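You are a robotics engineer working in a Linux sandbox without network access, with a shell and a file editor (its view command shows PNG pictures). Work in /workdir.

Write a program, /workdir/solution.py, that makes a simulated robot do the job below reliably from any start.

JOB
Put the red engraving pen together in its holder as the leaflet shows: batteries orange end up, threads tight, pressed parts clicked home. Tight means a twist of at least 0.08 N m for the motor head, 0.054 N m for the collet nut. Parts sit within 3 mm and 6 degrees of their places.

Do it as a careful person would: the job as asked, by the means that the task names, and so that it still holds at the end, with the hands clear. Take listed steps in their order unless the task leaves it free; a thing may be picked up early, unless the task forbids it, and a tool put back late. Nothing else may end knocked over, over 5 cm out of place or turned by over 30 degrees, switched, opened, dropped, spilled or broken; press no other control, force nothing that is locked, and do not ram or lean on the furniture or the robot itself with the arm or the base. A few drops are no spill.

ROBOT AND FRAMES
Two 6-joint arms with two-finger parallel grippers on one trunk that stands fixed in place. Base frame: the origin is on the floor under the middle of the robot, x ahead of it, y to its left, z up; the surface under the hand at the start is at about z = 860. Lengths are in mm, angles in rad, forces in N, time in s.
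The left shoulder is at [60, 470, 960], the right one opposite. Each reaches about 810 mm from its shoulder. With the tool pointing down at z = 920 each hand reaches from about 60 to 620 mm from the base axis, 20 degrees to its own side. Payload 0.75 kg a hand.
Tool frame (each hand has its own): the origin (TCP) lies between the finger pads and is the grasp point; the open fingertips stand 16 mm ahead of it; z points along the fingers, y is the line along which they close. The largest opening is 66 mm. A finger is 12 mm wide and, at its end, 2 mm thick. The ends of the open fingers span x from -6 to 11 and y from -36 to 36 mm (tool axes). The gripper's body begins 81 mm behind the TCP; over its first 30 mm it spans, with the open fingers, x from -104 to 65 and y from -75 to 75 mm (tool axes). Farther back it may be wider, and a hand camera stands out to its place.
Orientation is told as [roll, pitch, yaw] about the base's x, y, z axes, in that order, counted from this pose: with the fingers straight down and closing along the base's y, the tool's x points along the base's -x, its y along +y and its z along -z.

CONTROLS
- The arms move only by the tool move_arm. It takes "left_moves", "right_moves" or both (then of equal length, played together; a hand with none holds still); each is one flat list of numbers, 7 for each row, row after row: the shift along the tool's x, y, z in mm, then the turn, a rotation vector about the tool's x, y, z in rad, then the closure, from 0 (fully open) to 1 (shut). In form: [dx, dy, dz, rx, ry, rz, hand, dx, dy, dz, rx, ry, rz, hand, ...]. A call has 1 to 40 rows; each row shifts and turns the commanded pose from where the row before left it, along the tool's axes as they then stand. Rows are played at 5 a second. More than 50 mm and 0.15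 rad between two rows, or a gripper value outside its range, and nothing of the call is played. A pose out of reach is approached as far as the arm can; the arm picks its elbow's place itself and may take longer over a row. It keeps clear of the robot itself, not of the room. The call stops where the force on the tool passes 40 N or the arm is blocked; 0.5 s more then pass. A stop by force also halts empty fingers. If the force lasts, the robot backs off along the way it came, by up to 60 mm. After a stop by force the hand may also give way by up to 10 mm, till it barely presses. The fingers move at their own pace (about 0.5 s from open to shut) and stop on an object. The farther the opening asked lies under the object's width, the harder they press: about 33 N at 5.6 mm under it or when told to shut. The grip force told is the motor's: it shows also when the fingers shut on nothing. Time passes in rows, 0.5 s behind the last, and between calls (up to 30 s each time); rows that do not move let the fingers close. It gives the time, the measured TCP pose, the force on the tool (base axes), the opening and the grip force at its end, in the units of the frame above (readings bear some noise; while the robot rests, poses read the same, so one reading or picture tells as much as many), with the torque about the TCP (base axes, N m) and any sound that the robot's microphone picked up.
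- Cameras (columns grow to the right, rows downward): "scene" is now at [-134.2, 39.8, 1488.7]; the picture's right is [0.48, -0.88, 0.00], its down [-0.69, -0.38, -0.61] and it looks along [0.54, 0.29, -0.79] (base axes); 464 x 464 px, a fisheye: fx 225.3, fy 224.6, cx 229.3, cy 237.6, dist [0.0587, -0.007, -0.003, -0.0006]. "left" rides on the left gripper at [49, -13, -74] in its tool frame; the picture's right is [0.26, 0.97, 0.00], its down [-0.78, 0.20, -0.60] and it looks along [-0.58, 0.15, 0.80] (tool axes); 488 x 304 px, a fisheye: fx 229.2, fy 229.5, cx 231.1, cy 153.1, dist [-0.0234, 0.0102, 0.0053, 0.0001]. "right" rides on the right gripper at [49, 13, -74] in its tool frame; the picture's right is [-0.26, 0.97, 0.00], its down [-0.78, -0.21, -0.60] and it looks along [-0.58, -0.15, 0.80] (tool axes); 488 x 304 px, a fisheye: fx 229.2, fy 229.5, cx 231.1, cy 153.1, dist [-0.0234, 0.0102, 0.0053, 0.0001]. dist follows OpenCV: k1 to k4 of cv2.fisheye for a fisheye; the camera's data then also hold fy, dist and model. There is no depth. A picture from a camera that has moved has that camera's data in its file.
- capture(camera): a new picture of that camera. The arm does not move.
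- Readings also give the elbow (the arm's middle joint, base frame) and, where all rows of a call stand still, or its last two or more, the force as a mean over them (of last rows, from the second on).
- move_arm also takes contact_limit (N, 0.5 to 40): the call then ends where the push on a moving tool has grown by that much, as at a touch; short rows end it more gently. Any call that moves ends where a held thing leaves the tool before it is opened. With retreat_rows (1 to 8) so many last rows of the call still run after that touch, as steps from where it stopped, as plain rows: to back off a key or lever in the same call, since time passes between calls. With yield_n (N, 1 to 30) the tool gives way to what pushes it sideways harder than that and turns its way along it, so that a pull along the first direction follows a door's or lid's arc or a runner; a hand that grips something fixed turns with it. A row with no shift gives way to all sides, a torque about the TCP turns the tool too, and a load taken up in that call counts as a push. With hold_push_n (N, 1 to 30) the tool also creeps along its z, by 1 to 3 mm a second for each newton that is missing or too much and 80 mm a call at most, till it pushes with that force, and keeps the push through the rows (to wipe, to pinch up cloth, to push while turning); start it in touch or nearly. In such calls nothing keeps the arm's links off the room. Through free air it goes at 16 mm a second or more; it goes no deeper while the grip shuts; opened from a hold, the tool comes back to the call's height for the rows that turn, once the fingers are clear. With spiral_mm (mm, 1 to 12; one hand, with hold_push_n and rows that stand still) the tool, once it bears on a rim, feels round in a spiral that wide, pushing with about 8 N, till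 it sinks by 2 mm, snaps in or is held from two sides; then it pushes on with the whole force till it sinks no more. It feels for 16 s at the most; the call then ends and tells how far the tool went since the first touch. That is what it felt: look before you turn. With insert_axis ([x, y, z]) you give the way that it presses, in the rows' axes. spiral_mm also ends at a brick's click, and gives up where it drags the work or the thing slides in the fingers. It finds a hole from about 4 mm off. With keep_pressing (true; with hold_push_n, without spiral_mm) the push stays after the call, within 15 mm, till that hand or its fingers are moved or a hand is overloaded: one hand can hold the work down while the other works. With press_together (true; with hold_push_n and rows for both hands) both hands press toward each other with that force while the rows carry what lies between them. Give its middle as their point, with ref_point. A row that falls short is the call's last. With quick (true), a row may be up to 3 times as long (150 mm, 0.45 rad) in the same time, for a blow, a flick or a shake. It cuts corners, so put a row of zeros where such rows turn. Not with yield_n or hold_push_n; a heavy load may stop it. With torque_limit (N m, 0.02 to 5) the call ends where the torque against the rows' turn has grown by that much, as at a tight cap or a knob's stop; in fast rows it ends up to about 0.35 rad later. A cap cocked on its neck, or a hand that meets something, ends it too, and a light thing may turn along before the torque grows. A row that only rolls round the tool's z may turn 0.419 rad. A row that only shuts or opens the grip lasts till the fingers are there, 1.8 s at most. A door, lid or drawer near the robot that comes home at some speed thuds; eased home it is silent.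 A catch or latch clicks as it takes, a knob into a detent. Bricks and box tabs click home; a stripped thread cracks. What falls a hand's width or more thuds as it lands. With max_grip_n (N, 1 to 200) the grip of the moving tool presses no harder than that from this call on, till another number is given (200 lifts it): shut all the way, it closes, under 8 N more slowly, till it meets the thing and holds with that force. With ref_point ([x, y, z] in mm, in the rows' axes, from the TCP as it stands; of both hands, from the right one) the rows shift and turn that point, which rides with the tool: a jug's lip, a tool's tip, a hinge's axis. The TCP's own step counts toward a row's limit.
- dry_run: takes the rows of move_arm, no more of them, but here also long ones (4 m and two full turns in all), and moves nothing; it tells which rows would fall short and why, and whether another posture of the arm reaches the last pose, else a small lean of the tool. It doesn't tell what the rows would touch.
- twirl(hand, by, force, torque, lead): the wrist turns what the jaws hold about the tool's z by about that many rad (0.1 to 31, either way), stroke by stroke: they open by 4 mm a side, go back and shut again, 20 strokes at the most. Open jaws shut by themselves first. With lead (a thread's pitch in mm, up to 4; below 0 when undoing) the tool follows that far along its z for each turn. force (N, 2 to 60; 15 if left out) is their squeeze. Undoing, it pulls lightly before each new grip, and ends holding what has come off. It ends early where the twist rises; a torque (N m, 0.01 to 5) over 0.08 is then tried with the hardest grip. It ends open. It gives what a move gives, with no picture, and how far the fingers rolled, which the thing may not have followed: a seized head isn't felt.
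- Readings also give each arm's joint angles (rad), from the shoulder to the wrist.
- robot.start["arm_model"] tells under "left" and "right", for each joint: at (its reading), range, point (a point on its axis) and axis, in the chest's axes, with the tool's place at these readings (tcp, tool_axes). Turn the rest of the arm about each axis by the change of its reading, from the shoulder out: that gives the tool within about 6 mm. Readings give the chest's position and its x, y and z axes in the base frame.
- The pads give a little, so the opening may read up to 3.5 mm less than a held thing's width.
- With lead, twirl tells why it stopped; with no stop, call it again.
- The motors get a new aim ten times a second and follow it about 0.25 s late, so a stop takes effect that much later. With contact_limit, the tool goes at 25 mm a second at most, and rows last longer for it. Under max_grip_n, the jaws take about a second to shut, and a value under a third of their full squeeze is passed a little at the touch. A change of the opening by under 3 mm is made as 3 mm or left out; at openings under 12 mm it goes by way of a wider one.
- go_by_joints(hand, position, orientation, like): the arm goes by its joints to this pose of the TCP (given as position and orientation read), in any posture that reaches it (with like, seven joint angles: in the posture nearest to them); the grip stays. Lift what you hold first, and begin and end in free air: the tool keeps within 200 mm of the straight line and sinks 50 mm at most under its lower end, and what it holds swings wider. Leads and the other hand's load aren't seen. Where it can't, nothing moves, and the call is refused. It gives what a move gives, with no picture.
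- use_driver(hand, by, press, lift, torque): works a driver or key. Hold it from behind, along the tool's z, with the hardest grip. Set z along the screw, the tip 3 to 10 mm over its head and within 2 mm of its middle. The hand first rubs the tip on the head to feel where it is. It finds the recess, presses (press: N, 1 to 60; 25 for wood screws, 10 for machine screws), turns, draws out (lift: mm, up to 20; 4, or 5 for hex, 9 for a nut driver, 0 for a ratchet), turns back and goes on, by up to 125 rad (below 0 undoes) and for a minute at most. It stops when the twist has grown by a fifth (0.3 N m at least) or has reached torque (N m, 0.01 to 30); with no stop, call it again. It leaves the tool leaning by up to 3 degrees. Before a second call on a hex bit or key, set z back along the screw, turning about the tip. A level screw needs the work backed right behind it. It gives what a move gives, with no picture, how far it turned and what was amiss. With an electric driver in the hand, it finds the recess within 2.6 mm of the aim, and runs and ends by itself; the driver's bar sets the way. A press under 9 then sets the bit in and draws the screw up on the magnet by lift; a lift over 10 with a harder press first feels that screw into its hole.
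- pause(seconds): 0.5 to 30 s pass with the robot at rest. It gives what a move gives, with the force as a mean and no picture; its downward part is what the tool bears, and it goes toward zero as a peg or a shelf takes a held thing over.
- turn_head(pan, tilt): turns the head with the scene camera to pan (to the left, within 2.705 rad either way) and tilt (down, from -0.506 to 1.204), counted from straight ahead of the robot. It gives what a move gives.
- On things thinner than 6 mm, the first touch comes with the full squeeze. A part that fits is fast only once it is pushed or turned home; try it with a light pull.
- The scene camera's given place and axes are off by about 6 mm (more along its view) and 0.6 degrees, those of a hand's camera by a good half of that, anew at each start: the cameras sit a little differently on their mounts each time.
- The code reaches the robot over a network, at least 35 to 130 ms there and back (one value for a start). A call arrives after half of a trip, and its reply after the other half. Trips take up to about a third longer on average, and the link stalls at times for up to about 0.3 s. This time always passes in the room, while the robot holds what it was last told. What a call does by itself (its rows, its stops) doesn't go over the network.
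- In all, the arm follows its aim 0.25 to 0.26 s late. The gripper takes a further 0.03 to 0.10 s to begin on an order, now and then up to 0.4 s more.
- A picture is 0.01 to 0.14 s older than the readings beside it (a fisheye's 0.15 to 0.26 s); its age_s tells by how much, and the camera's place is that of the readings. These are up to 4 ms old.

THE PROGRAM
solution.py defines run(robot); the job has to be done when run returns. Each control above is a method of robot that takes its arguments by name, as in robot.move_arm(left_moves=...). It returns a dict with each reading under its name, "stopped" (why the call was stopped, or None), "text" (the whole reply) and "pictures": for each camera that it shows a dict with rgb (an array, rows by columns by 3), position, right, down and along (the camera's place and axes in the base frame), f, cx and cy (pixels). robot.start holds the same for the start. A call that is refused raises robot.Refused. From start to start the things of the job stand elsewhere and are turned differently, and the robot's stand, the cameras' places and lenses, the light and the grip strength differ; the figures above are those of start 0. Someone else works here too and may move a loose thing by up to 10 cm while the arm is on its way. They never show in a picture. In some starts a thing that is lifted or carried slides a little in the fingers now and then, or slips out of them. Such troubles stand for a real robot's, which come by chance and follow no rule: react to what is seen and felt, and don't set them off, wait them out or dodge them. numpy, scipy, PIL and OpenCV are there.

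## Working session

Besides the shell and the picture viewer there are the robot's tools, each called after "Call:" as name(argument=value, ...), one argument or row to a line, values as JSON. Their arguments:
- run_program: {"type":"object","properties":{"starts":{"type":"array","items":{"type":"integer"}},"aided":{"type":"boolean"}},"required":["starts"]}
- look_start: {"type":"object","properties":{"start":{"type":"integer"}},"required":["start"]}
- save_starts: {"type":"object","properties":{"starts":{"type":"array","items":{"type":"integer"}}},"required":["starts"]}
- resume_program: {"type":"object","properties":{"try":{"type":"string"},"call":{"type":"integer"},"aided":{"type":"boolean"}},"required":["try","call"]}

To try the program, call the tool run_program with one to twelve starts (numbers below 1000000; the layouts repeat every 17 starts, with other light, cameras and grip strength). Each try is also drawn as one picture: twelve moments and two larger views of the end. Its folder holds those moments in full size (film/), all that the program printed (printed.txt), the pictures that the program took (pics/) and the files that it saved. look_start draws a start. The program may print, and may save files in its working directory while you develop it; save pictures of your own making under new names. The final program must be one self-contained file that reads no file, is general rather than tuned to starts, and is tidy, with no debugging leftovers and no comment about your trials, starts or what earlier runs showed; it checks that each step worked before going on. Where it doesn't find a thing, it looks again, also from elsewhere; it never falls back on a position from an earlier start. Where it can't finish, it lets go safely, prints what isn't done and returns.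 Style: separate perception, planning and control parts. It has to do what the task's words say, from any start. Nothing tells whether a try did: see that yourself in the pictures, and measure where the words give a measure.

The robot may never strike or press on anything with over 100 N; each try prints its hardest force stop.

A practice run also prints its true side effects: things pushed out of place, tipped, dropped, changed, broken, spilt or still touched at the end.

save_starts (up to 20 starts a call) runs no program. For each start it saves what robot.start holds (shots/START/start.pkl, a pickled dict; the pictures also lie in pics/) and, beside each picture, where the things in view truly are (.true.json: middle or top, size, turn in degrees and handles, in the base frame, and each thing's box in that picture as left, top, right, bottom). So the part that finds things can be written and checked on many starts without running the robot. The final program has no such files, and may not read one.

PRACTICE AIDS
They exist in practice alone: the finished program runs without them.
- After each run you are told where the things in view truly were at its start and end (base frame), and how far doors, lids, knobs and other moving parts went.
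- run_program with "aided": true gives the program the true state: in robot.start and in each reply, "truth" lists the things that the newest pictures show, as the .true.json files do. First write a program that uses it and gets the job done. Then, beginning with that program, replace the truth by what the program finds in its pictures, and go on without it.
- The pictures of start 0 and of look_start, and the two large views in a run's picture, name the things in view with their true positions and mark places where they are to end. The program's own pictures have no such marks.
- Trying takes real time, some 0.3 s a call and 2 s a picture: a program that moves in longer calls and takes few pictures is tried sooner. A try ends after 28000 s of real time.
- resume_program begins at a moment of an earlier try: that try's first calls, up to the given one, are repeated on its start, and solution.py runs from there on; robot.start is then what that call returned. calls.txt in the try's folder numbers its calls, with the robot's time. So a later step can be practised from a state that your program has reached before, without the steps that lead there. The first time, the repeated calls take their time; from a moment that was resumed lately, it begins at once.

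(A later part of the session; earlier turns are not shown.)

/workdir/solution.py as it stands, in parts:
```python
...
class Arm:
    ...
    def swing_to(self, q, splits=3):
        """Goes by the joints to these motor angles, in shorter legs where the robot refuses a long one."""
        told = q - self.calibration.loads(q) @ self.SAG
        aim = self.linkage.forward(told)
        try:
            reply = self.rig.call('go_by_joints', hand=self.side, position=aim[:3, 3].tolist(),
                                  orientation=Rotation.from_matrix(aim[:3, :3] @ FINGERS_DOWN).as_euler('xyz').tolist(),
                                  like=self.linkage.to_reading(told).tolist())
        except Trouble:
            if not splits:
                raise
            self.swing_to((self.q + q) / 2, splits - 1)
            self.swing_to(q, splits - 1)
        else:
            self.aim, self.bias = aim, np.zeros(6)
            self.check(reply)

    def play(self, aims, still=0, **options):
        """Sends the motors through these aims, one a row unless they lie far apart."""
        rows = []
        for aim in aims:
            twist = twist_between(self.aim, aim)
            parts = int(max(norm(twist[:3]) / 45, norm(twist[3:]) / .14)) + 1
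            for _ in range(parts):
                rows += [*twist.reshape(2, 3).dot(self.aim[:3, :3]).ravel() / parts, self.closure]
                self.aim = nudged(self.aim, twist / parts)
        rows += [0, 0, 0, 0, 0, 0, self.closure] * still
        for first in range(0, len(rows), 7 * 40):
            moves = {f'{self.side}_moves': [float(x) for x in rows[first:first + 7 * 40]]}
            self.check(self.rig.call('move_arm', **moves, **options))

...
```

Call:
run_program(
  starts=[176,177,178,179,180,181,182,183,184,185,186,187],
)

```text
start 176: the program ran to its end; ended at 1282 s after 879 calls; force stops 0; side effects: none; picture: runs/081_start176/film.png
truly, at the start (base frame, mm): battery barrel middle [383.0, 34.0, 917.0], turned -90.0 degrees; battery middle [383.0, 89.0, 891.0], turned -90.0 degrees; battery middle [328.0, 89.0, 891.0], turned -90.0 degrees; rubber grip sleeve middle [338.0, -229.0, 883.0], turned 145.0 degrees; motor head middle [380.0, -152.0, 902.0], turned -90.0 degrees; nose ring middle [275.0, -5.0, 873.0], turned -90.0 degrees; yellow-banded burr middle [295.0, -152.0, 893.0], turned -90.0 degrees; collet nut middle [271.0, 52.0, 877.0], turned -90.0 degrees; clear guard cap middle [223.0, -217.0, 870.0], turned 92.0 degrees; pen parts board middle [335.0, -60.0, 872.0], turned -90.0 degrees; assembly holder middle [355.0, -60.0, 890.0], turned -90.0 degrees; engraving pen leaflet middle [324.0, -506.0, 993.0], turned -91.0 degrees; polishing cloth middle [335.0, 246.0, 861.0], its own corners [[236.0, 353.0, 861.0], [225.0, 159.0, 861.0], [422.0, 146.0, 862.0], [433.0, 340.0, 862.0]], 100% lying open; heart stencil middle [530.0, -235.0, 860.0], turned -94.0 degrees; star stencil middle [535.0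, -370.0, 860.0], turned -87.0 degrees; leaf stencil middle [530.0, 35.0, 860.0], turned -92.0 degrees
truly, at the end (base frame, mm): battery barrel middle [355.0, -60.0, 929.0], turned -97.0 degrees; rubber grip sleeve middle [355.0, -60.0, 997.0], turned -156.0 degrees; motor head middle [355.0, -60.0, 1000.0], turned -56.0 degrees; nose ring middle [355.0, -60.0, 1016.0], turned -88.0 degrees; collet nut middle [355.0, -60.0, 1029.0], turned -107.0 degrees; clear guard cap middle [355.0, -60.0, 1043.0], turned -125.0 degrees; engraving pen leaflet middle [324.0, -506.0, 993.0], turned -91.0 degrees; polishing cloth middle [335.0, 246.0, 861.0], its own corners [[236.0, 353.0, 861.0], [225.0, 159.0, 861.0], [422.0, 146.0, 862.0], [433.0, 340.0, 862.0]], 100% lying open; silver polish tin lid middle [505.0, 250.0, 879.0], turned -90.0 degrees; assembly holder middle [355.0, -60.0, 890.0], turned -95.0 degrees; silver polish tin middle [505.0, 250.0, 870.0], turned -90.0 degrees; pen parts board middle [335.0, -60.0, 872.0], turned -90.0 degrees; star stencil middle [535.0, -370.0, 860.0], turned -87.0 degrees; heart stencil middle [530.0, -235.0, 860.0], turned -94.0 degrees; slate coaster middle [518.0, -540.0, 862.0], turned -92.0 degrees; diamond stencil middle [535.0, -100.0, 860.0], turned -88.0 degrees
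truly, parts that move: top left drawer unit drawer slides from 0 (shut) to 475 (open) mm: 0 at the start, 0 to 0 on the way, 0 at the end
The barrel is in place.
The first battery is in place.
The second battery is in place.
The motor head is in place.
The sleeve is in place.
The nose ring is in place and has clicked.
The burr is in place and has clicked.
The collet nut is in place.
The cap is in place and has clicked.

start 177: the program ran to its end; ended at 1264 s after 879 calls; force stops 0; side effects: none; picture: runs/081_start177/film.png
truly, at the start (base frame, mm): battery barrel middle [433.0, 134.0, 917.0], turned -90.0 degrees; battery middle [433.0, 189.0, 891.0], turned -90.0 degrees; battery middle [378.0, 189.0, 891.0], turned -90.0 degrees; rubber grip sleeve middle [430.0, -113.0, 883.0], turned -90.0 degrees; motor head middle [430.0, -52.0, 902.0], turned -90.0 degrees; nose ring middle [325.0, 95.0, 873.0], turned -90.0 degrees; collet nut middle [321.0, 152.0, 877.0], turned -90.0 degrees; clear guard cap middle [268.0, -131.0, 870.0], turned 79.0 degrees; pen parts board middle [385.0, 40.0, 872.0], turned -90.0 degrees; assembly holder middle [405.0, 40.0, 890.0], turned -90.0 degrees; engraving pen leaflet middle [397.0, -396.0, 993.0], turned -88.0 degrees; polishing cloth middle [385.0, 346.0, 861.0], its own corners [[286.0, 453.0, 861.0], [275.0, 259.0, 861.0], [472.0, 246.0, 862.0], [483.0, 440.0, 862.0]], 100% lying open; heart stencil middle [580.0, -135.0, 860.0], turned -94.0 degrees; leaf stencil middle [580.0, 135.0, 860.0], turned -92.0 degrees; diamond stencil middle [585.0, 0.0, 860.0], turned -88.0 degrees; top left drawer unit drawer middle [503.0, 135.0, 744.0], slid to 0.0 (shut 0.0, open 475.0)
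truly, at the end (base frame, mm): battery barrel middle [405.0, 40.0, 929.0], turned -93.0 degrees; rubber grip sleeve middle [405.0, 40.0, 997.0], turned -91.0 degrees; motor head middle [405.0, 40.0, 1000.0], turned -58.0 degrees; nose ring middle [405.0, 40.0, 1016.0], turned -91.0 degrees; yellow-banded burr middle [405.0, 40.0, 1041.0], turned -105.0 degrees; collet nut middle [405.0, 40.0, 1029.0], turned -112.0 degrees; clear guard cap middle [405.0, 40.0, 1043.0], turned -119.0 degrees; engraving pen leaflet middle [397.0, -396.0, 993.0], turned -88.0 degrees; polishing cloth middle [385.0, 346.0, 861.0], its own corners [[286.0, 453.0, 861.0], [275.0, 259.0, 861.0], [472.0, 246.0, 862.0], [483.0, 440.0, 862.0]], 100% lying open; pen parts board middle [385.0, 40.0, 872.0], turned -90.0 degrees; assembly holder middle [405.0, 40.0, 890.0], turned -91.0 degrees; silver polish tin lid middle [555.0, 350.0, 879.0], turned -90.0 degrees; silver polish tin middle [555.0, 350.0, 870.0], turned -90.0 degrees; star stencil middle [585.0, -270.0, 860.0], turned -87.0 degrees; slate coaster middle [568.0, -440.0, 862.0], turned -92.0 degrees; leaf stencil middle [580.0, 135.0, 860.0], turned -92.0 degrees
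truly, parts that move: top left drawer unit drawer slides from 0 (shut) to 475 (open) mm: 0 at the start, 0 to 0 on the way, 0 at the end; second left drawer unit drawer slides from 0 (shut) to 475 (open) mm: 0 at the start, 0 to 0 on the way, 0 at the end
The barrel is in place.
The first battery is in place.
The second battery is in place.
The motor head is in place.
The sleeve is in place.
The nose ring is in place and has clicked.
The burr is in place and has clicked.
The collet nut is in place.
The cap is in place and has clicked.

start 178: the program ran to its end; ended at 1449 s after 929 calls; force stops 0; side effects: none; picture: runs/081_start178/film.png
truly, at the start (base frame, mm): battery barrel middle [483.0, 34.0, 917.0], turned -90.0 degrees; battery middle [483.0, 89.0, 891.0], turned -90.0 degrees; battery middle [428.0, 89.0, 891.0], turned -90.0 degrees; rubber grip sleeve middle [403.0, -260.0, 873.0], turned 178.0 degrees; motor head middle [480.0, -152.0, 902.0], turned -90.0 degrees; nose ring middle [375.0, -5.0, 873.0], turned -90.0 degrees; collet nut middle [371.0, 52.0, 877.0], turned -90.0 degrees; clear guard cap middle [325.0, -193.0, 874.0], turned -140.0 degrees; engraving pen leaflet middle [448.0, -496.0, 993.0], turned -90.0 degrees; pen parts board middle [435.0, -60.0, 872.0], turned -90.0 degrees; assembly holder middle [455.0, -60.0, 890.0], turned -90.0 degrees; polishing cloth middle [435.0, 246.0, 861.0], its own corners [[336.0, 353.0, 861.0], [325.0, 159.0, 861.0], [522.0, 146.0, 862.0], [533.0, 340.0, 862.0]], 100% lying open; heart stencil middle [630.0, -235.0, 860.0], turned -94.0 degrees; star stencil middle [635.0, -370.0, 860.0], turned -87.0 degrees; diamond stencil middle [635.0, -100.0, 860.0],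 turned -88.0 degrees; leaf stencil middle [630.0, 35.0, 860.0], turned -92.0 degrees
truly, at the end (base frame, mm): battery barrel middle [455.0, -60.0, 929.0], turned 175.0 degrees; rubber grip sleeve middle [455.0, -60.0, 997.0], turned 129.0 degrees; motor head middle [455.0, -60.0, 1000.0], turned -54.0 degrees; nose ring middle [455.0, -60.0, 1016.0], turned -85.0 degrees; collet nut middle [455.0, -60.0, 1029.0], turned -122.0 degrees; clear guard cap middle [455.0, -60.0, 1043.0], turned -132.0 degrees; polishing cloth middle [435.0, 246.0, 861.0], its own corners [[336.0, 353.0, 861.0], [325.0, 159.0, 861.0], [522.0, 146.0, 862.0], [533.0, 340.0, 862.0]], 100% lying open; engraving pen leaflet middle [448.0, -496.0, 993.0], turned -90.0 degrees; assembly holder middle [455.0, -60.0, 890.0], turned -93.0 degrees; pen parts board middle [435.0, -60.0, 872.0], turned -90.0 degrees; silver polish tin lid middle [605.0, 250.0, 879.0], turned -90.0 degrees; silver polish tin middle [605.0, 250.0, 870.0], turned -90.0 degrees
truly, parts that move: top left drawer unit drawer slides from 0 (shut) to 475 (open) mm: 0 at the start, 0 to 0 on the way, 0 at the end; second left drawer unit drawer slides from 0 (shut) to 475 (open) mm: 0 at the start, 0 to 0 on the way, 0 at the end
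The barrel is in place.
The first battery is in place.
The second battery is in place.
The motor head is in place.
The sleeve is in place.
The nose ring is in place and has clicked.
The burr is in place and has clicked.
The collet nut is in place.
Trouble with the cap: the cap does not go on.
Trouble with the cap: the cap has shifted in the fingers.
The cap is in place and has clicked.

start 179: the program ran to its end; ended at 1401 s after 893 calls; force stops 0; side effects: none; picture: runs/081_start179/film.png
truly, at the start (base frame, mm): battery barrel middle [433.0, 34.0, 917.0], turned -90.0 degrees; battery middle [433.0, 89.0, 891.0], turned -90.0 degrees; battery middle [378.0, 89.0, 891.0], turned -90.0 degrees; rubber grip sleeve middle [355.0, -260.0, 872.0], turned 2.0 degrees; motor head middle [430.0, -152.0, 902.0], turned -90.0 degrees; nose ring middle [325.0, -5.0, 873.0], turned -90.0 degrees; yellow-banded burr middle [345.0, -152.0, 893.0], turned -90.0 degrees; collet nut middle [321.0, 52.0, 877.0], turned -90.0 degrees; clear guard cap middle [307.0, -208.0, 878.0], turned -94.0 degrees; pen parts board middle [385.0, -60.0, 872.0], turned -90.0 degrees; assembly holder middle [405.0, -60.0, 890.0], turned -90.0 degrees; polishing cloth middle [385.0, 246.0, 861.0], its own corners [[286.0, 353.0, 861.0], [275.0, 159.0, 861.0], [472.0, 146.0, 862.0], [483.0, 340.0, 862.0]], 100% lying open; leaf stencil middle [580.0, 35.0, 860.0], turned -92.0 degrees; engraving pen leaflet middle [382.0, -516.0, 993.0], turned -85.0 degrees; diamond stencil middle [585.0, -100.0, 860.0], turned -88.0 degrees; silver polish tin lid middle [555.0, 250.0, 879.0], turned -90.0 degrees
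truly, at the end (base frame, mm): battery barrel middle [405.0, -60.0, 929.0], turned 176.0 degrees; rubber grip sleeve middle [405.0, -60.0, 997.0], turned -45.0 degrees; motor head middle [405.0, -60.0, 1000.0], turned -67.0 degrees; nose ring middle [405.0, -60.0, 1016.0], turned -93.0 degrees; yellow-banded burr middle [405.0, -60.0, 1041.0], turned -40.0 degrees; collet nut middle [405.0, -60.0, 1029.0], turned -89.0 degrees; clear guard cap middle [405.0, -60.0, 1043.0], turned -107.0 degrees; polishing cloth middle [385.0, 246.0, 861.0], its own corners [[286.0, 353.0, 861.0], [275.0, 159.0, 861.0], [472.0, 146.0, 862.0], [483.0, 340.0, 862.0]], 100% lying open; engraving pen leaflet middle [382.0, -516.0, 993.0], turned -85.0 degrees; assembly holder middle [405.0, -60.0, 890.0], turned -91.0 degrees; pen parts board middle [385.0, -60.0, 872.0], turned -90.0 degrees; silver polish tin lid middle [555.0, 250.0, 879.0], turned -90.0 degrees; silver polish tin middle [555.0, 250.0, 870.0], turned -90.0 degrees; heart stencil middle [580.0, -235.0, 860.0], turned -94.0 degrees; star stencil middle [585.0, -370.0, 860.0], turned -87.0 degrees
truly, parts that move: top left drawer unit drawer slides from 0 (shut) to 475 (open) mm: 0 at the start, 0 to 0 on the way, 0 at the end; second left drawer unit drawer slides from 0 (shut) to 475 (open) mm: 0 at the start, 0 to 0 on the way, 0 at the end
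The barrel is in place.
The first battery is in place.
The second battery is in place.
The motor head is in place.
Trouble with the sleeve: the sleeve has shifted in the fingers.
The sleeve is in place.
The nose ring is in place and has clicked.
The burr is in place and has clicked.
The collet nut is in place.
The cap is in place and has clicked.

start 180: the program ran to its end; ended at 1422 s after 949 calls; force stops 0; side effects: none; picture: runs/081_start180/film.png
truly, at the start (base frame, mm): battery barrel middle [383.0, 134.0, 917.0], turned -90.0 degrees; battery middle [383.0, 189.0, 891.0], turned -90.0 degrees; battery middle [328.0, 189.0, 891.0], turned -90.0 degrees; rubber grip sleeve middle [453.0, -101.0, 872.0], turned 88.0 degrees; motor head middle [380.0, -52.0, 902.0], turned -90.0 degrees; nose ring middle [275.0, 95.0, 873.0], turned -90.0 degrees; yellow-banded burr middle [295.0, -52.0, 893.0], turned -90.0 degrees; collet nut middle [271.0, 152.0, 877.0], turned -90.0 degrees; clear guard cap middle [345.0, -124.0, 879.0], turned -34.0 degrees; assembly holder middle [355.0, 40.0, 890.0], turned -90.0 degrees; pen parts board middle [335.0, 40.0, 872.0], turned -90.0 degrees; polishing cloth middle [335.0, 346.0, 861.0], its own corners [[236.0, 453.0, 861.0], [225.0, 259.0, 861.0], [422.0, 246.0, 862.0], [433.0, 440.0, 862.0]], 100% lying open; leaf stencil middle [530.0, 135.0, 860.0], turned -92.0 degrees; silver polish tin lid middle [505.0, 350.0, 879.0], turned -90.0 degrees; heart stencil middle [530.0, -135.0, 860.0], turned -94.0 degrees; silver polish tin middle [505.0, 350.0, 870.0], turned -90.0 degrees
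truly, at the end (base frame, mm): battery barrel middle [355.0, 40.0, 929.0], turned 178.0 degrees; rubber grip sleeve middle [355.0, 40.0, 997.0], turned -16.0 degrees; motor head middle [355.0, 40.0, 1000.0], turned -62.0 degrees; nose ring middle [355.0, 40.0, 1016.0], turned -85.0 degrees; yellow-banded burr middle [355.0, 40.0, 1041.0], turned -103.0 degrees; collet nut middle [355.0, 40.0, 1029.0], turned -80.0 degrees; clear guard cap middle [355.0, 40.0, 1043.0], turned 98.0 degrees; engraving pen leaflet middle [332.0, -402.0, 993.0], turned -88.0 degrees; polishing cloth middle [335.0, 346.0, 861.0], its own corners [[236.0, 453.0, 861.0], [225.0, 259.0, 861.0], [422.0, 246.0, 862.0], [433.0, 440.0, 862.0]], 100% lying open; silver polish tin lid middle [505.0, 350.0, 879.0], turned -90.0 degrees; pen parts board middle [335.0, 40.0, 872.0], turned -90.0 degrees; silver polish tin middle [505.0, 350.0, 870.0], turned -90.0 degrees; assembly holder middle [355.0, 40.0, 890.0], turned -91.0 degrees; star stencil middle [535.0, -270.0, 860.0], turned -87.0 degrees; slate coaster middle [518.0, -440.0, 862.0], turned -92.0 degrees; heart stencil middle [530.0, -135.0, 860.0], turned -94.0 degrees
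truly, parts that move: top left drawer unit drawer slides from 0 (shut) to 475 (open) mm: 0 at the start, 0 to 0 on the way, 0 at the end
Trouble with the barrel: the barrel has shifted in the fingers.
The barrel is in place.
The first battery is in place.
The second battery is in place.
The motor head is in place.
The sleeve is in place.
The nose ring is in place and has clicked.
The burr is in place and has clicked.
The collet nut is in place.
The cap is in place and has clicked.

start 181: the program ran to its end; ended at 1253 s after 853 calls; force stops 0; side effects: none; picture: runs/081_start181/film.png
truly, at the start (base frame, mm): battery barrel middle [483.0, 184.0, 917.0], turned -90.0 degrees; battery middle [483.0, 239.0, 891.0], turned -90.0 degrees; battery middle [428.0, 239.0, 891.0], turned -90.0 degrees; rubber grip sleeve middle [435.0, -41.0, 883.0], turned -43.0 degrees; motor head middle [480.0, -2.0, 902.0], turned -90.0 degrees; nose ring middle [375.0, 145.0, 873.0], turned -90.0 degrees; collet nut middle [371.0, 202.0, 877.0], turned -90.0 degrees; clear guard cap middle [554.0, -67.0, 870.0], turned -118.0 degrees; pen parts board middle [435.0, 90.0, 872.0], turned -90.0 degrees; assembly holder middle [455.0, 90.0, 890.0], turned -90.0 degrees; polishing cloth middle [435.0, 396.0, 861.0], its own corners [[336.0, 503.0, 861.0], [325.0, 309.0, 861.0], [522.0, 296.0, 862.0], [533.0, 490.0, 862.0]], 100% lying open; engraving pen leaflet middle [430.0, -366.0, 993.0], turned -94.0 degrees; heart stencil middle [630.0, -85.0, 860.0], turned -94.0 degrees; leaf stencil middle [630.0, 185.0, 860.0], turned -92.0 degrees; silver polish tin lid middle [605.0, 400.0, 879.0], turned -90.0 degrees; diamond stencil middle [635.0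, 50.0, 860.0], turned -88.0 degrees
truly, at the end (base frame, mm): battery barrel middle [444.0, 90.0, 929.0], turned -99.0 degrees; rubber grip sleeve middle [444.0, 91.0, 997.0], turned -45.0 degrees; motor head middle [444.0, 90.0, 1000.0], turned -139.0 degrees; nose ring middle [444.0, 90.0, 1016.0], turned -87.0 degrees; yellow-banded burr middle [381.0, 3.0, 893.0], turned -95.0 degrees; clear guard cap middle [554.0, -67.0, 870.0], turned -118.0 degrees; engraving pen leaflet middle [430.0, -366.0, 993.0], turned -94.0 degrees; polishing cloth middle [435.0, 396.0, 861.0], its own corners [[336.0, 503.0, 861.0], [325.0, 309.0, 861.0], [522.0, 296.0, 862.0], [533.0, 490.0, 862.0]], 100% lying open; pen parts board middle [424.0, 91.0, 872.0], turned -93.0 degrees; assembly holder middle [444.0, 90.0, 890.0], turned -97.0 degrees; silver polish tin lid middle [605.0, 400.0, 879.0], turned -90.0 degrees; silver polish tin middle [605.0, 400.0, 870.0], turned -90.0 degrees
truly, parts that move: top left drawer unit drawer slides from 0 (shut) to 475 (open) mm: 0 at the start, 0 to 0 on the way, 0 at the end; second left drawer unit drawer slides from 0 (shut) to 475 (open) mm: 0 at the start, 0 to 0 on the way, 0 at the end
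The barrel is in place.
The first battery is in place.
The second battery is in place.
The motor head is in place.
The sleeve is in place.
The nose ring is in place and has clicked.
Trouble with the burr: the left hand is held down.
Trouble with the burr: the left hand is held down.
Trouble with the burr: something seems to have been moved.
Trouble with the burr: the left hand is held down.
Trouble with the burr: the right hand is held down.
Trouble with the burr: the right hand is held down.
Trouble with the burr: the left hand is held down.
Trouble with the burr: the left hand is held down.
Trouble with the burr: the left hand is held down.
Trouble with the burr: the burr is not where it was.
Not done (the burr is not where it was): burr, collet nut, cap

start 182: the program ran to its end; ended at 1411 s after 902 calls; force stops 0; side effects: none; picture: runs/081_start182/film.png
truly, at the start (base frame, mm): battery barrel middle [433.0, 184.0, 917.0], turned -90.0 degrees; battery middle [433.0, 239.0, 891.0], turned -90.0 degrees; battery middle [378.0, 239.0, 891.0], turned -90.0 degrees; rubber grip sleeve middle [459.0, -76.0, 883.0], turned 148.0 degrees; motor head middle [430.0, -2.0, 902.0], turned -90.0 degrees; nose ring middle [325.0, 145.0, 873.0], turned -90.0 degrees; yellow-banded burr middle [345.0, -2.0, 893.0], turned -90.0 degrees; collet nut middle [321.0, 202.0, 877.0], turned -90.0 degrees; clear guard cap middle [306.0, -81.0, 878.0], turned 45.0 degrees; pen parts board middle [385.0, 90.0, 872.0], turned -90.0 degrees; assembly holder middle [405.0, 90.0, 890.0], turned -90.0 degrees; polishing cloth middle [385.0, 396.0, 861.0], its own corners [[286.0, 503.0, 861.0], [275.0, 309.0, 861.0], [472.0, 296.0, 862.0], [483.0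, 490.0, 862.0]], 100% lying open; engraving pen leaflet middle [364.0, -347.0, 993.0], turned -90.0 degrees; silver polish tin lid middle [555.0, 400.0, 879.0], turned -90.0 degrees; leaf stencil middle [580.0, 185.0, 860.0], turned -92.0 degrees; silver polish tin middle [555.0, 400.0, 870.0], turned -90.0 degrees
truly, at the end (base frame, mm): battery barrel middle [405.0, 89.0, 929.0], turned 178.0 degrees; rubber grip sleeve middle [405.0, 89.0, 997.0], turned 147.0 degrees; motor head middle [405.0, 89.0, 1000.0], turned -63.0 degrees; nose ring middle [405.0, 89.0, 1016.0], turned -78.0 degrees; yellow-banded burr middle [405.0, 89.0, 1041.0], turned -154.0 degrees; collet nut middle [405.0, 89.0, 1029.0], turned -93.0 degrees; clear guard cap middle [405.0, 89.0, 1043.0], turned 144.0 degrees; engraving pen leaflet middle [364.0, -347.0, 993.0], turned -90.0 degrees; polishing cloth middle [385.0, 396.0, 861.0], its own corners [[286.0, 503.0, 861.0], [275.0, 309.0, 861.0], [472.0, 296.0, 862.0], [483.0, 490.0, 862.0]], 100% lying open; pen parts board middle [385.0, 89.0, 872.0], turned -90.0 degrees; assembly holder middle [405.0, 89.0, 890.0], turned -90.0 degrees; silver polish tin lid middle [555.0, 400.0, 879.0], turned -90.0 degrees; slate coaster middle [568.0, -390.0, 862.0], turned -92.0 degrees; star stencil middle [585.0, -220.0, 860.0], turned -87.0 degrees; leaf stencil middle [580.0, 185.0, 860.0], turned -92.0 degrees
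truly, parts that move: top left drawer unit drawer slides from 0 (shut) to 475 (open) mm: 0 at the start, 0 to 0 on the way, 0 at the end; second left drawer unit drawer slides from 0 (shut) to 475 (open) mm: 0 at the start, 0 to 0 on the way, 0 at the end
The barrel is in place.
The first battery is in place.
The second battery is in place.
The motor head is in place.
The sleeve is in place.
The nose ring is in place and has clicked.
Trouble with the burr: the fingers do not get around the burr.
The burr is in place and has clicked.
The collet nut is in place.
The cap is in place and has clicked.

start 183: the program ran to its end; ended at 1284 s after 893 calls; force stops 0; side effects: none; picture: runs/081_start183/film.png
truly, at the start (base frame, mm): battery barrel middle [383.0, 34.0, 917.0], turned -90.0 degrees; battery middle [383.0, 89.0, 891.0], turned -90.0 degrees; battery middle [328.0, 89.0, 891.0], turned -90.0 degrees; rubber grip sleeve middle [456.0, -201.0, 872.0], turned 97.0 degrees; motor head middle [380.0, -152.0, 902.0], turned -90.0 degrees; nose ring middle [275.0, -5.0, 873.0], turned -90.0 degrees; yellow-banded burr middle [295.0, -152.0, 893.0], turned -90.0 degrees; collet nut middle [271.0, 52.0, 877.0], turned -90.0 degrees; clear guard cap middle [321.0, -233.0, 878.0], turned -53.0 degrees; assembly holder middle [355.0, -60.0, 890.0], turned -90.0 degrees; pen parts board middle [335.0, -60.0, 872.0], turned -90.0 degrees; engraving pen leaflet middle [322.0, -509.0, 993.0], turned -90.0 degrees; heart stencil middle [530.0, -235.0, 860.0], turned -94.0 degrees; polishing cloth middle [335.0, 246.0, 861.0], its own corners [[236.0, 353.0, 861.0], [225.0, 159.0, 861.0], [422.0, 146.0, 862.0], [433.0, 340.0, 862.0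]], 100% lying open; star stencil middle [535.0, -370.0, 860.0], turned -87.0 degrees; leaf stencil middle [530.0, 35.0, 860.0], turned -92.0 degrees
truly, at the end (base frame, mm): battery barrel middle [355.0, -60.0, 929.0], turned -94.0 degrees; rubber grip sleeve middle [355.0, -60.0, 997.0], turned 23.0 degrees; motor head middle [355.0, -60.0, 1000.0], turned -54.0 degrees; nose ring middle [355.0, -60.0, 1016.0], turned -85.0 degrees; collet nut middle [355.0, -60.0, 1029.0], turned -111.0 degrees; clear guard cap middle [355.0, -60.0, 1043.0], turned -21.0 degrees; polishing cloth middle [335.0, 246.0, 861.0], its own corners [[236.0, 353.0, 861.0], [225.0, 159.0, 861.0], [422.0, 146.0, 862.0], [433.0, 340.0, 862.0]], 100% lying open; engraving pen leaflet middle [322.0, -509.0, 993.0], turned -90.0 degrees; assembly holder middle [355.0, -60.0, 890.0], turned -91.0 degrees; silver polish tin lid middle [505.0, 250.0, 879.0], turned -90.0 degrees; pen parts board middle [335.0, -60.0, 872.0], turned -90.0 degrees; silver polish tin middle [505.0, 250.0, 870.0], turned -90.0 degrees; heart stencil middle [530.0, -235.0, 860.0], turned -94.0 degrees; star stencil middle [535.0, -370.0, 860.0], turned -87.0 degrees; diamond stencil middle [535.0, -100.0, 860.0], turned -88.0 degrees; slate coaster middle [518.0, -540.0, 862.0], turned -92.0 degrees
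truly, parts that move: top left drawer unit drawer slides from 0 (shut) to 475 (open) mm: 0 at the start, 0 to 0 on the way, 0 at the end; second left drawer unit drawer slides from 0 (shut) to 475 (open) mm: 0 at the start, 0 to 0 on the way, 0 at the end
The barrel is in place.
The first battery is in place.
The second battery is in place.
The motor head is in place.
The sleeve is in place.
The nose ring is in place and has clicked.
The burr is in place and has clicked.
The collet nut is in place.
The cap is in place and has clicked.

start 184: the program ran to its end; ended at 1278 s after 874 calls; force stops 0; side effects: none; picture: runs/081_start184/film.png
truly, at the start (base frame, mm): battery barrel middle [433.0, 134.0, 917.0], turned -90.0 degrees; battery middle [433.0, 189.0, 891.0], turned -90.0 degrees; battery middle [378.0, 189.0, 891.0], turned -90.0 degrees; rubber grip sleeve middle [316.0, -91.0, 883.0], turned 90.0 degrees; motor head middle [430.0, -52.0, 902.0], turned -90.0 degrees; nose ring middle [325.0, 95.0, 873.0], turned -90.0 degrees; collet nut middle [321.0, 152.0, 877.0], turned -90.0 degrees; clear guard cap middle [302.0, -131.0, 879.0], turned -97.0 degrees; pen parts board middle [385.0, 40.0, 872.0], turned -90.0 degrees; assembly holder middle [405.0, 40.0, 890.0], turned -90.0 degrees; engraving pen leaflet middle [387.0, -384.0, 993.0], turned -90.0 degrees; polishing cloth middle [385.0, 346.0, 861.0], its own corners [[286.0, 453.0, 861.0], [275.0, 259.0, 861.0], [472.0, 246.0, 862.0], [483.0, 440.0, 862.0]], 100% lying open; heart stencil middle [580.0, -135.0, 860.0], turned -94.0 degrees; leaf stencil middle [580.0, 135.0, 860.0], turned -92.0 degrees; diamond stencil middle [585.0, 0.0, 860.0], turned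 -88.0 degrees; top left drawer unit drawer middle [503.0, 135.0, 744.0], slid to 0.0 (shut 0.0, open 475.0)
truly, at the end (base frame, mm): battery barrel middle [405.0, 40.0, 929.0], turned -95.0 degrees; rubber grip sleeve middle [406.0, 40.0, 997.0], turned 139.0 degrees; motor head middle [405.0, 40.0, 1000.0], turned -56.0 degrees; nose ring middle [405.0, 40.0, 1016.0], turned -86.0 degrees; yellow-banded burr middle [405.0, 40.0, 1041.0], turned -106.0 degrees; collet nut middle [405.0, 40.0, 1029.0], turned -93.0 degrees; clear guard cap middle [405.0, 40.0, 1043.0], turned 111.0 degrees; engraving pen leaflet middle [387.0, -384.0, 993.0], turned -90.0 degrees; polishing cloth middle [385.0, 346.0, 861.0], its own corners [[286.0, 453.0, 861.0], [275.0, 259.0, 861.0], [472.0, 246.0, 862.0], [483.0, 440.0, 862.0]], 100% lying open; pen parts board middle [385.0, 40.0, 872.0], turned -90.0 degrees; assembly holder middle [405.0, 40.0, 890.0], turned -92.0 degrees; silver polish tin lid middle [555.0, 350.0, 879.0], turned -90.0 degrees; silver polish tin middle [555.0, 350.0, 870.0], turned -90.0 degrees; star stencil middle [585.0, -270.0, 860.0], turned -87.0 degrees; slate coaster middle [568.0, -440.0, 862.0], turned -92.0 degrees; heart stencil middle [580.0, -135.0, 860.0], turned -94.0 degrees
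truly, parts that move: top left drawer unit drawer slides from 0 (shut) to 475 (open) mm: 0 at the start, 0 to 0 on the way, 0 at the end; second left drawer unit drawer slides from 0 (shut) to 475 (open) mm: 0 at the start, 0 to 0 on the way, 0 at the end
The barrel is in place.
The first battery is in place.
The second battery is in place.
The motor head is in place.
The sleeve is in place.
The nose ring is in place and has clicked.
The burr is in place and has clicked.
The collet nut is in place.
The cap is in place and has clicked.

start 185: the program ran to its end; ended at 1613 s after 1054 calls; force stops 0; side effects: none; picture: runs/081_start185/film.png
truly, at the start (base frame, mm): battery barrel middle [483.0, 84.0, 917.0], turned -90.0 degrees; battery middle [483.0, 139.0, 891.0], turned -90.0 degrees; battery middle [428.0, 139.0, 891.0], turned -90.0 degrees; rubber grip sleeve middle [351.0, -168.0, 883.0], turned -92.0 degrees; motor head middle [480.0, -102.0, 902.0], turned -90.0 degrees; nose ring middle [375.0, 45.0, 873.0], turned -90.0 degrees; collet nut middle [371.0, 102.0, 877.0], turned -90.0 degrees; clear guard cap middle [313.0, -177.0, 870.0], turned -117.0 degrees; pen parts board middle [435.0, -10.0, 872.0], turned -90.0 degrees; assembly holder middle [455.0, -10.0, 890.0], turned -90.0 degrees; polishing cloth middle [435.0, 296.0, 861.0], its own corners [[336.0, 403.0, 861.0], [325.0, 209.0, 861.0], [522.0, 196.0, 862.0], [533.0, 390.0, 862.0]], 100% lying open; engraving pen leaflet middle [425.0, -461.0, 993.0], turned -86.0 degrees; leaf stencil middle [630.0, 85.0, 860.0], turned -92.0 degrees; heart stencil middle [630.0, -185.0, 860.0], turned -94.0 degrees; diamond stencil middle [635.0, -50.0, 860.0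], turned -88.0 degrees; silver polish tin lid middle [605.0, 300.0, 879.0], turned -90.0 degrees
truly, at the end (base frame, mm): battery barrel middle [454.0, -10.0, 929.0], turned 171.0 degrees; rubber grip sleeve middle [454.0, -10.0, 997.0], turned -83.0 degrees; motor head middle [454.0, -10.0, 1000.0], turned -71.0 degrees; nose ring middle [454.0, -10.0, 1016.0], turned -91.0 degrees; collet nut middle [454.0, -10.0, 1029.0], turned -119.0 degrees; clear guard cap middle [454.0, -10.0, 1043.0], turned -150.0 degrees; engraving pen leaflet middle [425.0, -461.0, 993.0], turned -86.0 degrees; polishing cloth middle [435.0, 296.0, 861.0], its own corners [[336.0, 403.0, 861.0], [325.0, 209.0, 861.0], [522.0, 196.0, 862.0], [533.0, 390.0, 862.0]], 100% lying open; pen parts board middle [435.0, -10.0, 872.0], turned -90.0 degrees; silver polish tin lid middle [605.0, 300.0, 879.0], turned -90.0 degrees; assembly holder middle [454.0, -10.0, 890.0], turned -97.0 degrees; silver polish tin middle [605.0, 300.0, 870.0], turned -90.0 degrees
truly, parts that move: top left drawer unit drawer slides from 0 (shut) to 475 (open) mm: 0 at the start, 0 to 0 on the way, 0 at the end; second left drawer unit drawer slides from 0 (shut) to 475 (open) mm: 0 at the start, 0 to 0 on the way, 0 at the end
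The barrel is in place.
The first battery is in place.
The second battery is in place.
The motor head is in place.
The sleeve is in place.
The nose ring is in place and has clicked.
The burr is in place and has clicked.
The collet nut is in place.
Trouble with the cap: the cap does not go on.
The cap is in place and has clicked.

start 186: the program ran to its end; ended at 1428 s after 926 calls; force stops 0; side effects: none; picture: runs/081_start186/film.png
truly, at the start (base frame, mm): battery barrel middle [433.0, 84.0, 917.0], turned -90.0 degrees; battery middle [433.0, 139.0, 891.0], turned -90.0 degrees; battery middle [378.0, 139.0, 891.0], turned -90.0 degrees; rubber grip sleeve middle [268.0, -189.0, 872.0], turned 106.0 degrees; motor head middle [430.0, -102.0, 902.0], turned -90.0 degrees; nose ring middle [325.0, 45.0, 873.0], turned -90.0 degrees; collet nut middle [321.0, 102.0, 877.0], turned -90.0 degrees; clear guard cap middle [302.0, -141.0, 879.0], turned -89.0 degrees; pen parts board middle [385.0, -10.0, 872.0], turned -90.0 degrees; assembly holder middle [405.0, -10.0, 890.0], turned -90.0 degrees; engraving pen leaflet middle [387.0, -430.0, 993.0], turned -91.0 degrees; polishing cloth middle [385.0, 296.0, 861.0], its own corners [[286.0, 403.0, 861.0], [275.0, 209.0, 861.0], [472.0, 196.0, 862.0], [483.0, 390.0, 862.0]], 100% lying open; heart stencil middle [580.0, -185.0, 860.0], turned -94.0 degrees; diamond stencil middle [585.0, -50.0, 860.0], turned -88.0 degrees; star stencil middle [585.0, -320.0, 860.0], turned -87.0 degrees; leaf stencil middle [580.0, 85.0, 860.0], turned -92.0 degrees
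truly, at the end (base frame, mm): battery barrel middle [406.0, -10.0, 929.0], turned -93.0 degrees; rubber grip sleeve middle [406.0, -10.0, 997.0], turned -141.0 degrees; motor head middle [406.0, -10.0, 1000.0], turned -65.0 degrees; nose ring middle [406.0, -10.0, 1016.0], turned -92.0 degrees; yellow-banded burr middle [406.0, -10.0, 1041.0], turned -89.0 degrees; collet nut middle [406.0, -10.0, 1029.0], turned -139.0 degrees; clear guard cap middle [406.0, -10.0, 1043.0], turned 97.0 degrees; engraving pen leaflet middle [387.0, -430.0, 993.0], turned -91.0 degrees; polishing cloth middle [385.0, 296.0, 861.0], its own corners [[286.0, 403.0, 861.0], [275.0, 209.0, 861.0], [472.0, 196.0, 862.0], [483.0, 390.0, 862.0]], 100% lying open; silver polish tin lid middle [555.0, 300.0, 879.0], turned -90.0 degrees; silver polish tin middle [555.0, 300.0, 870.0], turned -90.0 degrees; assembly holder middle [406.0, -10.0, 890.0], turned -91.0 degrees; pen parts board middle [386.0, -10.0, 872.0], turned -90.0 degrees; star stencil middle [585.0, -320.0, 860.0], turned -87.0 degrees; heart stencil middle [580.0, -185.0, 860.0], turned -94.0 degrees
truly, parts that move: top left drawer unit drawer slides from 0 (shut) to 475 (open) mm: 0 at the start, 0 to 0 on the way, 0 at the end; second left drawer unit drawer slides from 0 (shut) to 475 (open) mm: 0 at the start, 0 to 0 on the way, 0 at the end
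The barrel is in place.
The first battery is in place.
The second battery is in place.
The motor head is in place.
The sleeve is in place.
The nose ring is in place and has clicked.
The burr is in place and has clicked.
The collet nut is in place.
The cap is in place and has clicked.

start 187: the program ran to its end; ended at 1619 s after 1017 calls; force stops 0; side effects: none; picture: runs/081_start187/film.png
truly, at the start (base frame, mm): battery barrel middle [383.0, 134.0, 917.0], turned -90.0 degrees; battery middle [383.0, 189.0, 891.0], turned -90.0 degrees; battery middle [328.0, 189.0, 891.0], turned -90.0 degrees; rubber grip sleeve middle [441.0, -130.0, 874.0], turned 178.0 degrees; motor head middle [380.0, -52.0, 902.0], turned -90.0 degrees; nose ring middle [275.0, 95.0, 873.0], turned -90.0 degrees; yellow-banded burr middle [295.0, -52.0, 893.0], turned -90.0 degrees; collet nut middle [271.0, 152.0, 877.0], turned -90.0 degrees; clear guard cap middle [248.0, -95.0, 879.0], turned -172.0 degrees; pen parts board middle [335.0, 40.0, 872.0], turned -90.0 degrees; assembly holder middle [355.0, 40.0, 890.0], turned -90.0 degrees; polishing cloth middle [335.0, 346.0, 861.0], its own corners [[236.0, 453.0, 861.0], [225.0, 259.0, 861.0], [422.0, 246.0, 862.0], [433.0, 440.0, 862.0]], 100% lying open; engraving pen leaflet middle [320.0, -372.0, 993.0], turned -91.0 degrees; leaf stencil middle [530.0, 135.0, 860.0], turned -92.0 degrees; silver polish tin lid middle [505.0, 350.0, 879.0], turned -90.0 degrees; silver polish tin middle [505.0, 350.0, 870.0], turned -90.0 degrees
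truly, at the end (base frame, mm): battery barrel middle [355.0, 39.0, 929.0], turned -93.0 degrees; rubber grip sleeve middle [355.0, 39.0, 997.0], turned -73.0 degrees; motor head middle [355.0, 39.0, 1000.0], turned -41.0 degrees; nose ring middle [355.0, 39.0, 1016.0], turned -100.0 degrees; collet nut middle [355.0, 39.0, 1029.0], turned -93.0 degrees; clear guard cap middle [355.0, 39.0, 1043.0], turned -89.0 degrees; engraving pen leaflet middle [320.0, -372.0, 993.0], turned -91.0 degrees; polishing cloth middle [335.0, 346.0, 861.0], its own corners [[236.0, 453.0, 861.0], [225.0, 259.0, 861.0], [422.0, 246.0, 862.0], [433.0, 440.0, 862.0]], 100% lying open; silver polish tin lid middle [505.0, 350.0, 879.0], turned -90.0 degrees; pen parts board middle [335.0, 39.0, 872.0], turned -90.0 degrees; assembly holder middle [355.0, 39.0, 890.0], turned -91.0 degrees; star stencil middle [535.0, -270.0, 860.0], turned -87.0 degrees; slate coaster middle [518.0, -440.0, 862.0], turned -92.0 degrees; heart stencil middle [530.0, -135.0, 860.0], turned -94.0 degrees; leaf stencil middle [530.0, 135.0, 860.0], turned -92.0 degrees; top left drawer unit drawer middle [453.0, 135.0, 744.0], slid to 0.0 (shut 0.0, open 475.0)
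truly, parts that move: top left drawer unit drawer slides from 0 (shut) to 475 (open) mm: 0 at the start, 0 to 0 on the way, 0 at the end
The barrel is in place.
The first battery is in place.
The second battery is in place.
Trouble with the motor head: the motor head has shifted in the fingers.
Trouble with the motor head: the motor head does not screw down.
The motor head is in place.
The sleeve is in place.
The nose ring is in place and has clicked.
The burr is in place and has clicked.
The collet nut is in place.
The cap is in place and has clicked.
```

```bash
cd /workdir && cp solution.py old/solution_081.py && awk '{print $1,$2,$4}' runs/081_start181/calls.txt | sed -n '545,700p' | tr '\n' ';' | sed 's/move_arm/m/g; s/go_by_joints/J/g; s/capture/C/g; s/pause/p/g'; echo; ls runs/081_start181/pics | grep png | tr '\n' ' ' | tail -c 1500; grep -n "STEPS = " -B22 -A22 dev/*.py | cut -c1-170
```

```text
545 815.7 m;546 816.8 p;547 816.9 C;548 817.0 C;549 820.5 m;550 822.9 m;551 825.3 m;552 827.7 m;553 830.1 m;554 832.5 m;555 834.9 m;556 835.9 m;557 836.9 m;558 837.9 m;559 838.9 m;560 839.9 m;561 840.9 m;562 841.9 m;563 842.8 m;564 843.8 m;565 845.2 m;566 846.6 m;567 848.0 m;568 848.8 m;569 849.8 m;570 851.6 m;571 853.2 m;572 854.2 m;573 855.2 p;574 855.3 C;575 855.4 C;576 859.5 J;577 860.5 J;578 861.6 J;579 863.2 J;580 865.4 J;581 866.4 J;582 867.7 J;583 868.6 m;584 870.6 m;585 871.7 p;586 871.8 C;587 873.6 m;588 876.0 m;589 877.0 m;590 878.0 m;591 880.4 m;592 882.8 m;593 885.2 m;594 887.6 m;595 890.0 m;596 892.4 m;597 894.8 m;598 895.8 m;599 896.9 p;600 896.9 C;601 899.3 m;602 900.5 m;603 901.3 m;604 902.3 m;605 904.1 m;606 905.5 m;607 906.7 m;608 908.8 J;609 909.9 J;610 911.1 m;611 912.5 m;612 913.6 p;613 913.7 C;614 915.5 m;615 916.5 m;616 917.5 m;617 918.6 p;618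 918.7 C;619 920.9 m;620 922.1 m;621 922.9 m;622 923.9 m;623 925.6 m;624 927.0 m;625 928.4 m;626 931.9 J;627 932.8 J;628 933.8 J;629 934.6 J;630 935.5 J;631 936.5 J;632 937.5 m;633 939.2 m;634 940.3 p;635 940.4 C;636 942.6 m;637 943.8 m;638 946.4 J;639 947.4 J;640 949.3 J;641 952.8 J;642 953.8 J;643 954.7 J;644 955.6 J;645 956.6 p;646 956.7 C;647 959.5 J;648 960.4 J;649 961.3 J;650 962.2 J;651 963.1 J;652 964.0 J;653 964.9 J;654 965.8 J;655 966.9 p;656 967.0 C;657 969.9 J;658 970.8 J;659 971.8 J;660 973.1 J;661 976.1 J;662 977.1 m;663 978.9 m;664 980.0 p;665 980.1 C;666 982.0 m;667 983.0 m;668 984.0 m;669 986.4 m;670 988.8 m;671 989.8 m;672 990.9 p;673 991.0 C;674 993.1 m;675 994.3 m;676 995.1 m;677 996.1 m;678 997.9 m;679 999.3 m;680 1000.3 m;681 1003.7 J;682 1006.1 J;683 1007.1 J;684 1008.0 J;685 1009.1 J;686 1010.3 m;687 1012.1 m;688 1013.2 p;689 1013.3 C;690 1015.1 m;691 1017.5 m;692 1019.9 m;693 1022.3 m;694 1024.7 m;695 1027.1 m;696 1028.1 m;697 1029.1 m;698 1031.5 m;699 1033.9 m;700 1036.3 m;
000_left.png 000_right.png 000_scene.png 005_left.png 009_left.png 015_left.png 019_left.png 025_left.png 033_right.png 039_right.png 046_right.png 052_right.png 057_right.png 062_right.png 071_right.png 075_left.png 080_left.png 083_left.png 087_left.png 094_right.png 097_right.png 102_left.png 107_left.png 114_left.png 119_left.png 127_right.png 135_right.png 148_left.png 159_left.png 166_left.png 175_left.png 176_right.png 179_left.png 180_right.png 209_left.png 210_right.png 221_left.png 227_left.png 240_left.png 241_right.png 244_left.png 245_right.png 268_left.png 270_right.png 277_left.png 287_left.png 296_left.png 297_right.png 301_left.png 302_right.png 325_left.png 326_right.png 342_left.png 347_left.png 361_left.png 362_right.png 365_left.png 366_right.png 401_left.png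 411_left.png 417_left.png 423_left.png 430_left.png 436_left.png 443_left.png 449_left.png 456_left.png 462_left.png 468_left.png 475_left.png 481_left.png 487_left.png 494_left.png 499_left.png 500_right.png 507_left.png 524_left.png 536_left.png 537_right.png 540_left.png 541_right.png 563_left.png 564_right.png 575_left.png 581_left.png 593_left.png 594_right.png 597_left.png 598_right.png 625_left.png 626_right.png 637_left.png 652_left.png 665_left.png 670_left.png 688_left.png 699_right.png 709_right.png 718_left.png 727_left.png 743_right.png 763_right.png 778_right.png 786_right.png 809_left.png 817_left.png 836_left.png 861_left.png 879_left.png 886_left.png 906_right.png dev/d_plan.py-6-FULL_WIDTH, FULL_SQUEEZE = 66., 200.
dev/d_plan.py-7-
dev/d_plan.py-8-
dev/d_plan.py-9-class Step(NamedTuple):
dev/d_plan.py-10-    """One step of the leaflet.  The heights are those of the part's foot over the foot of its base."""
dev/d_plan.py-11-    part: str
dev/d_plan.py-12-    base: str
dev/d_plan.py-13-    fastening: str
dev/d_plan.py-14-    top: float          # height at which the part passes over everything
dev/d_plan.py-15-    mouths: list        # heights at which it must be true within the play
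dev/d_plan.py-16-    rest: float         # height at which it comes to rest or is let go
dev/d_plan.py-17-    seat: float         # height at which it ends
dev/d_plan.py-18-    play: float
dev/d_plan.py-19-    grip: float         # where it is held, over its foot
dev/d_plan.py-20-    opening: float
dev/d_plan.py-21-    width: float        # what the fingers read when they hold it
dev/d_plan.py-22-    squeeze: float = FULL_SQUEEZE
dev/d_plan.py-23-    reach: float = 0.   # how far the fingers reach past its axis
dev/d_plan.py-24-    twirl: float = 0.   # the squeeze that runs it down its thread, too light to turn the holder along
dev/d_plan.py-25-    tugs: tuple = ()    # the sweeps, in degrees, of the firm strokes that tighten it
dev/d_plan.py-26-
dev/d_plan.py-27-
dev/d_plan.py:28:STEPS = [Step('barrel', 'holder', 'slide', 42, [42], 12, 12, .35, 55, 44, 20.6),
dev/d_plan.py-29-         Step('first battery', 'barrel', 'drop', 96, [96], 69, 4, .5, 36, 26, 9.1, 15),
dev/d_plan.py-30-         Step('second battery', 'barrel', 'drop', 96, [96], 69, 48, .5, 36, 26, 9.1, 15),
dev/d_plan.py-31-         Step('motor head', 'barrel', 'thread', 96, [96], 91.4, 86.4, .4, 32, 34, 17.5,
dev/d_plan.py-32-              twirl=11, tugs=(20, 14, 14)),
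dev/d_plan.py-33-         Step('sleeve', 'motor head', 'slide', 66, [43], 16, 16, .4, 16, 40, 22, 3.5, reach=3.5),
dev/d_plan.py-34-         Step('nose ring', 'motor head', 'snap', 66, [66], 45.6, 44, .35, 6.2, 40, 24.1),
dev/d_plan.py-35-         Step('burr', 'motor head', 'snap', 66, [66], 55.6, 54.7, .3, 27, 20, 1.),
dev/d_plan.py-36-         Step('collet nut', 'motor head', 'thread', 93.6, [93.6, 66], 55.6, 53.3, .4, 8, 28, 12.5,
dev/d_plan.py-37-              twirl=12, tugs=(12,)),
dev/d_plan.py-38-         Step('cap', 'motor head', 'snap', 93.6, [93.6, 68.8], 54.2, 52.7, .9, 28, 38, 18.5, reach=1)]
dev/d_plan.py-39-
dev/d_plan.py-40-
dev/d_plan.py-41-def hand_at(point, R):
dev/d_plan.py-42-    """The tool pose with these axes that has the point between its fingertips."""
dev/d_plan.py-43-    return pose(point - R @ GRIP_POINT, R)
dev/d_plan.py-44-
dev/d_plan.py-45-
dev/d_plan.py-46-def hand_around(point, R, reach=2.5):
dev/d_plan.py-47-    """The same with the fingers reaching farther past an upright axis, so that they cannot roll off."""
dev/d_plan.py-48-    return hand_at(point + reach * unit(R[:, 2] * [1, 1, 0]), R)
dev/d_plan.py-49-
dev/d_plan.py-50-
```

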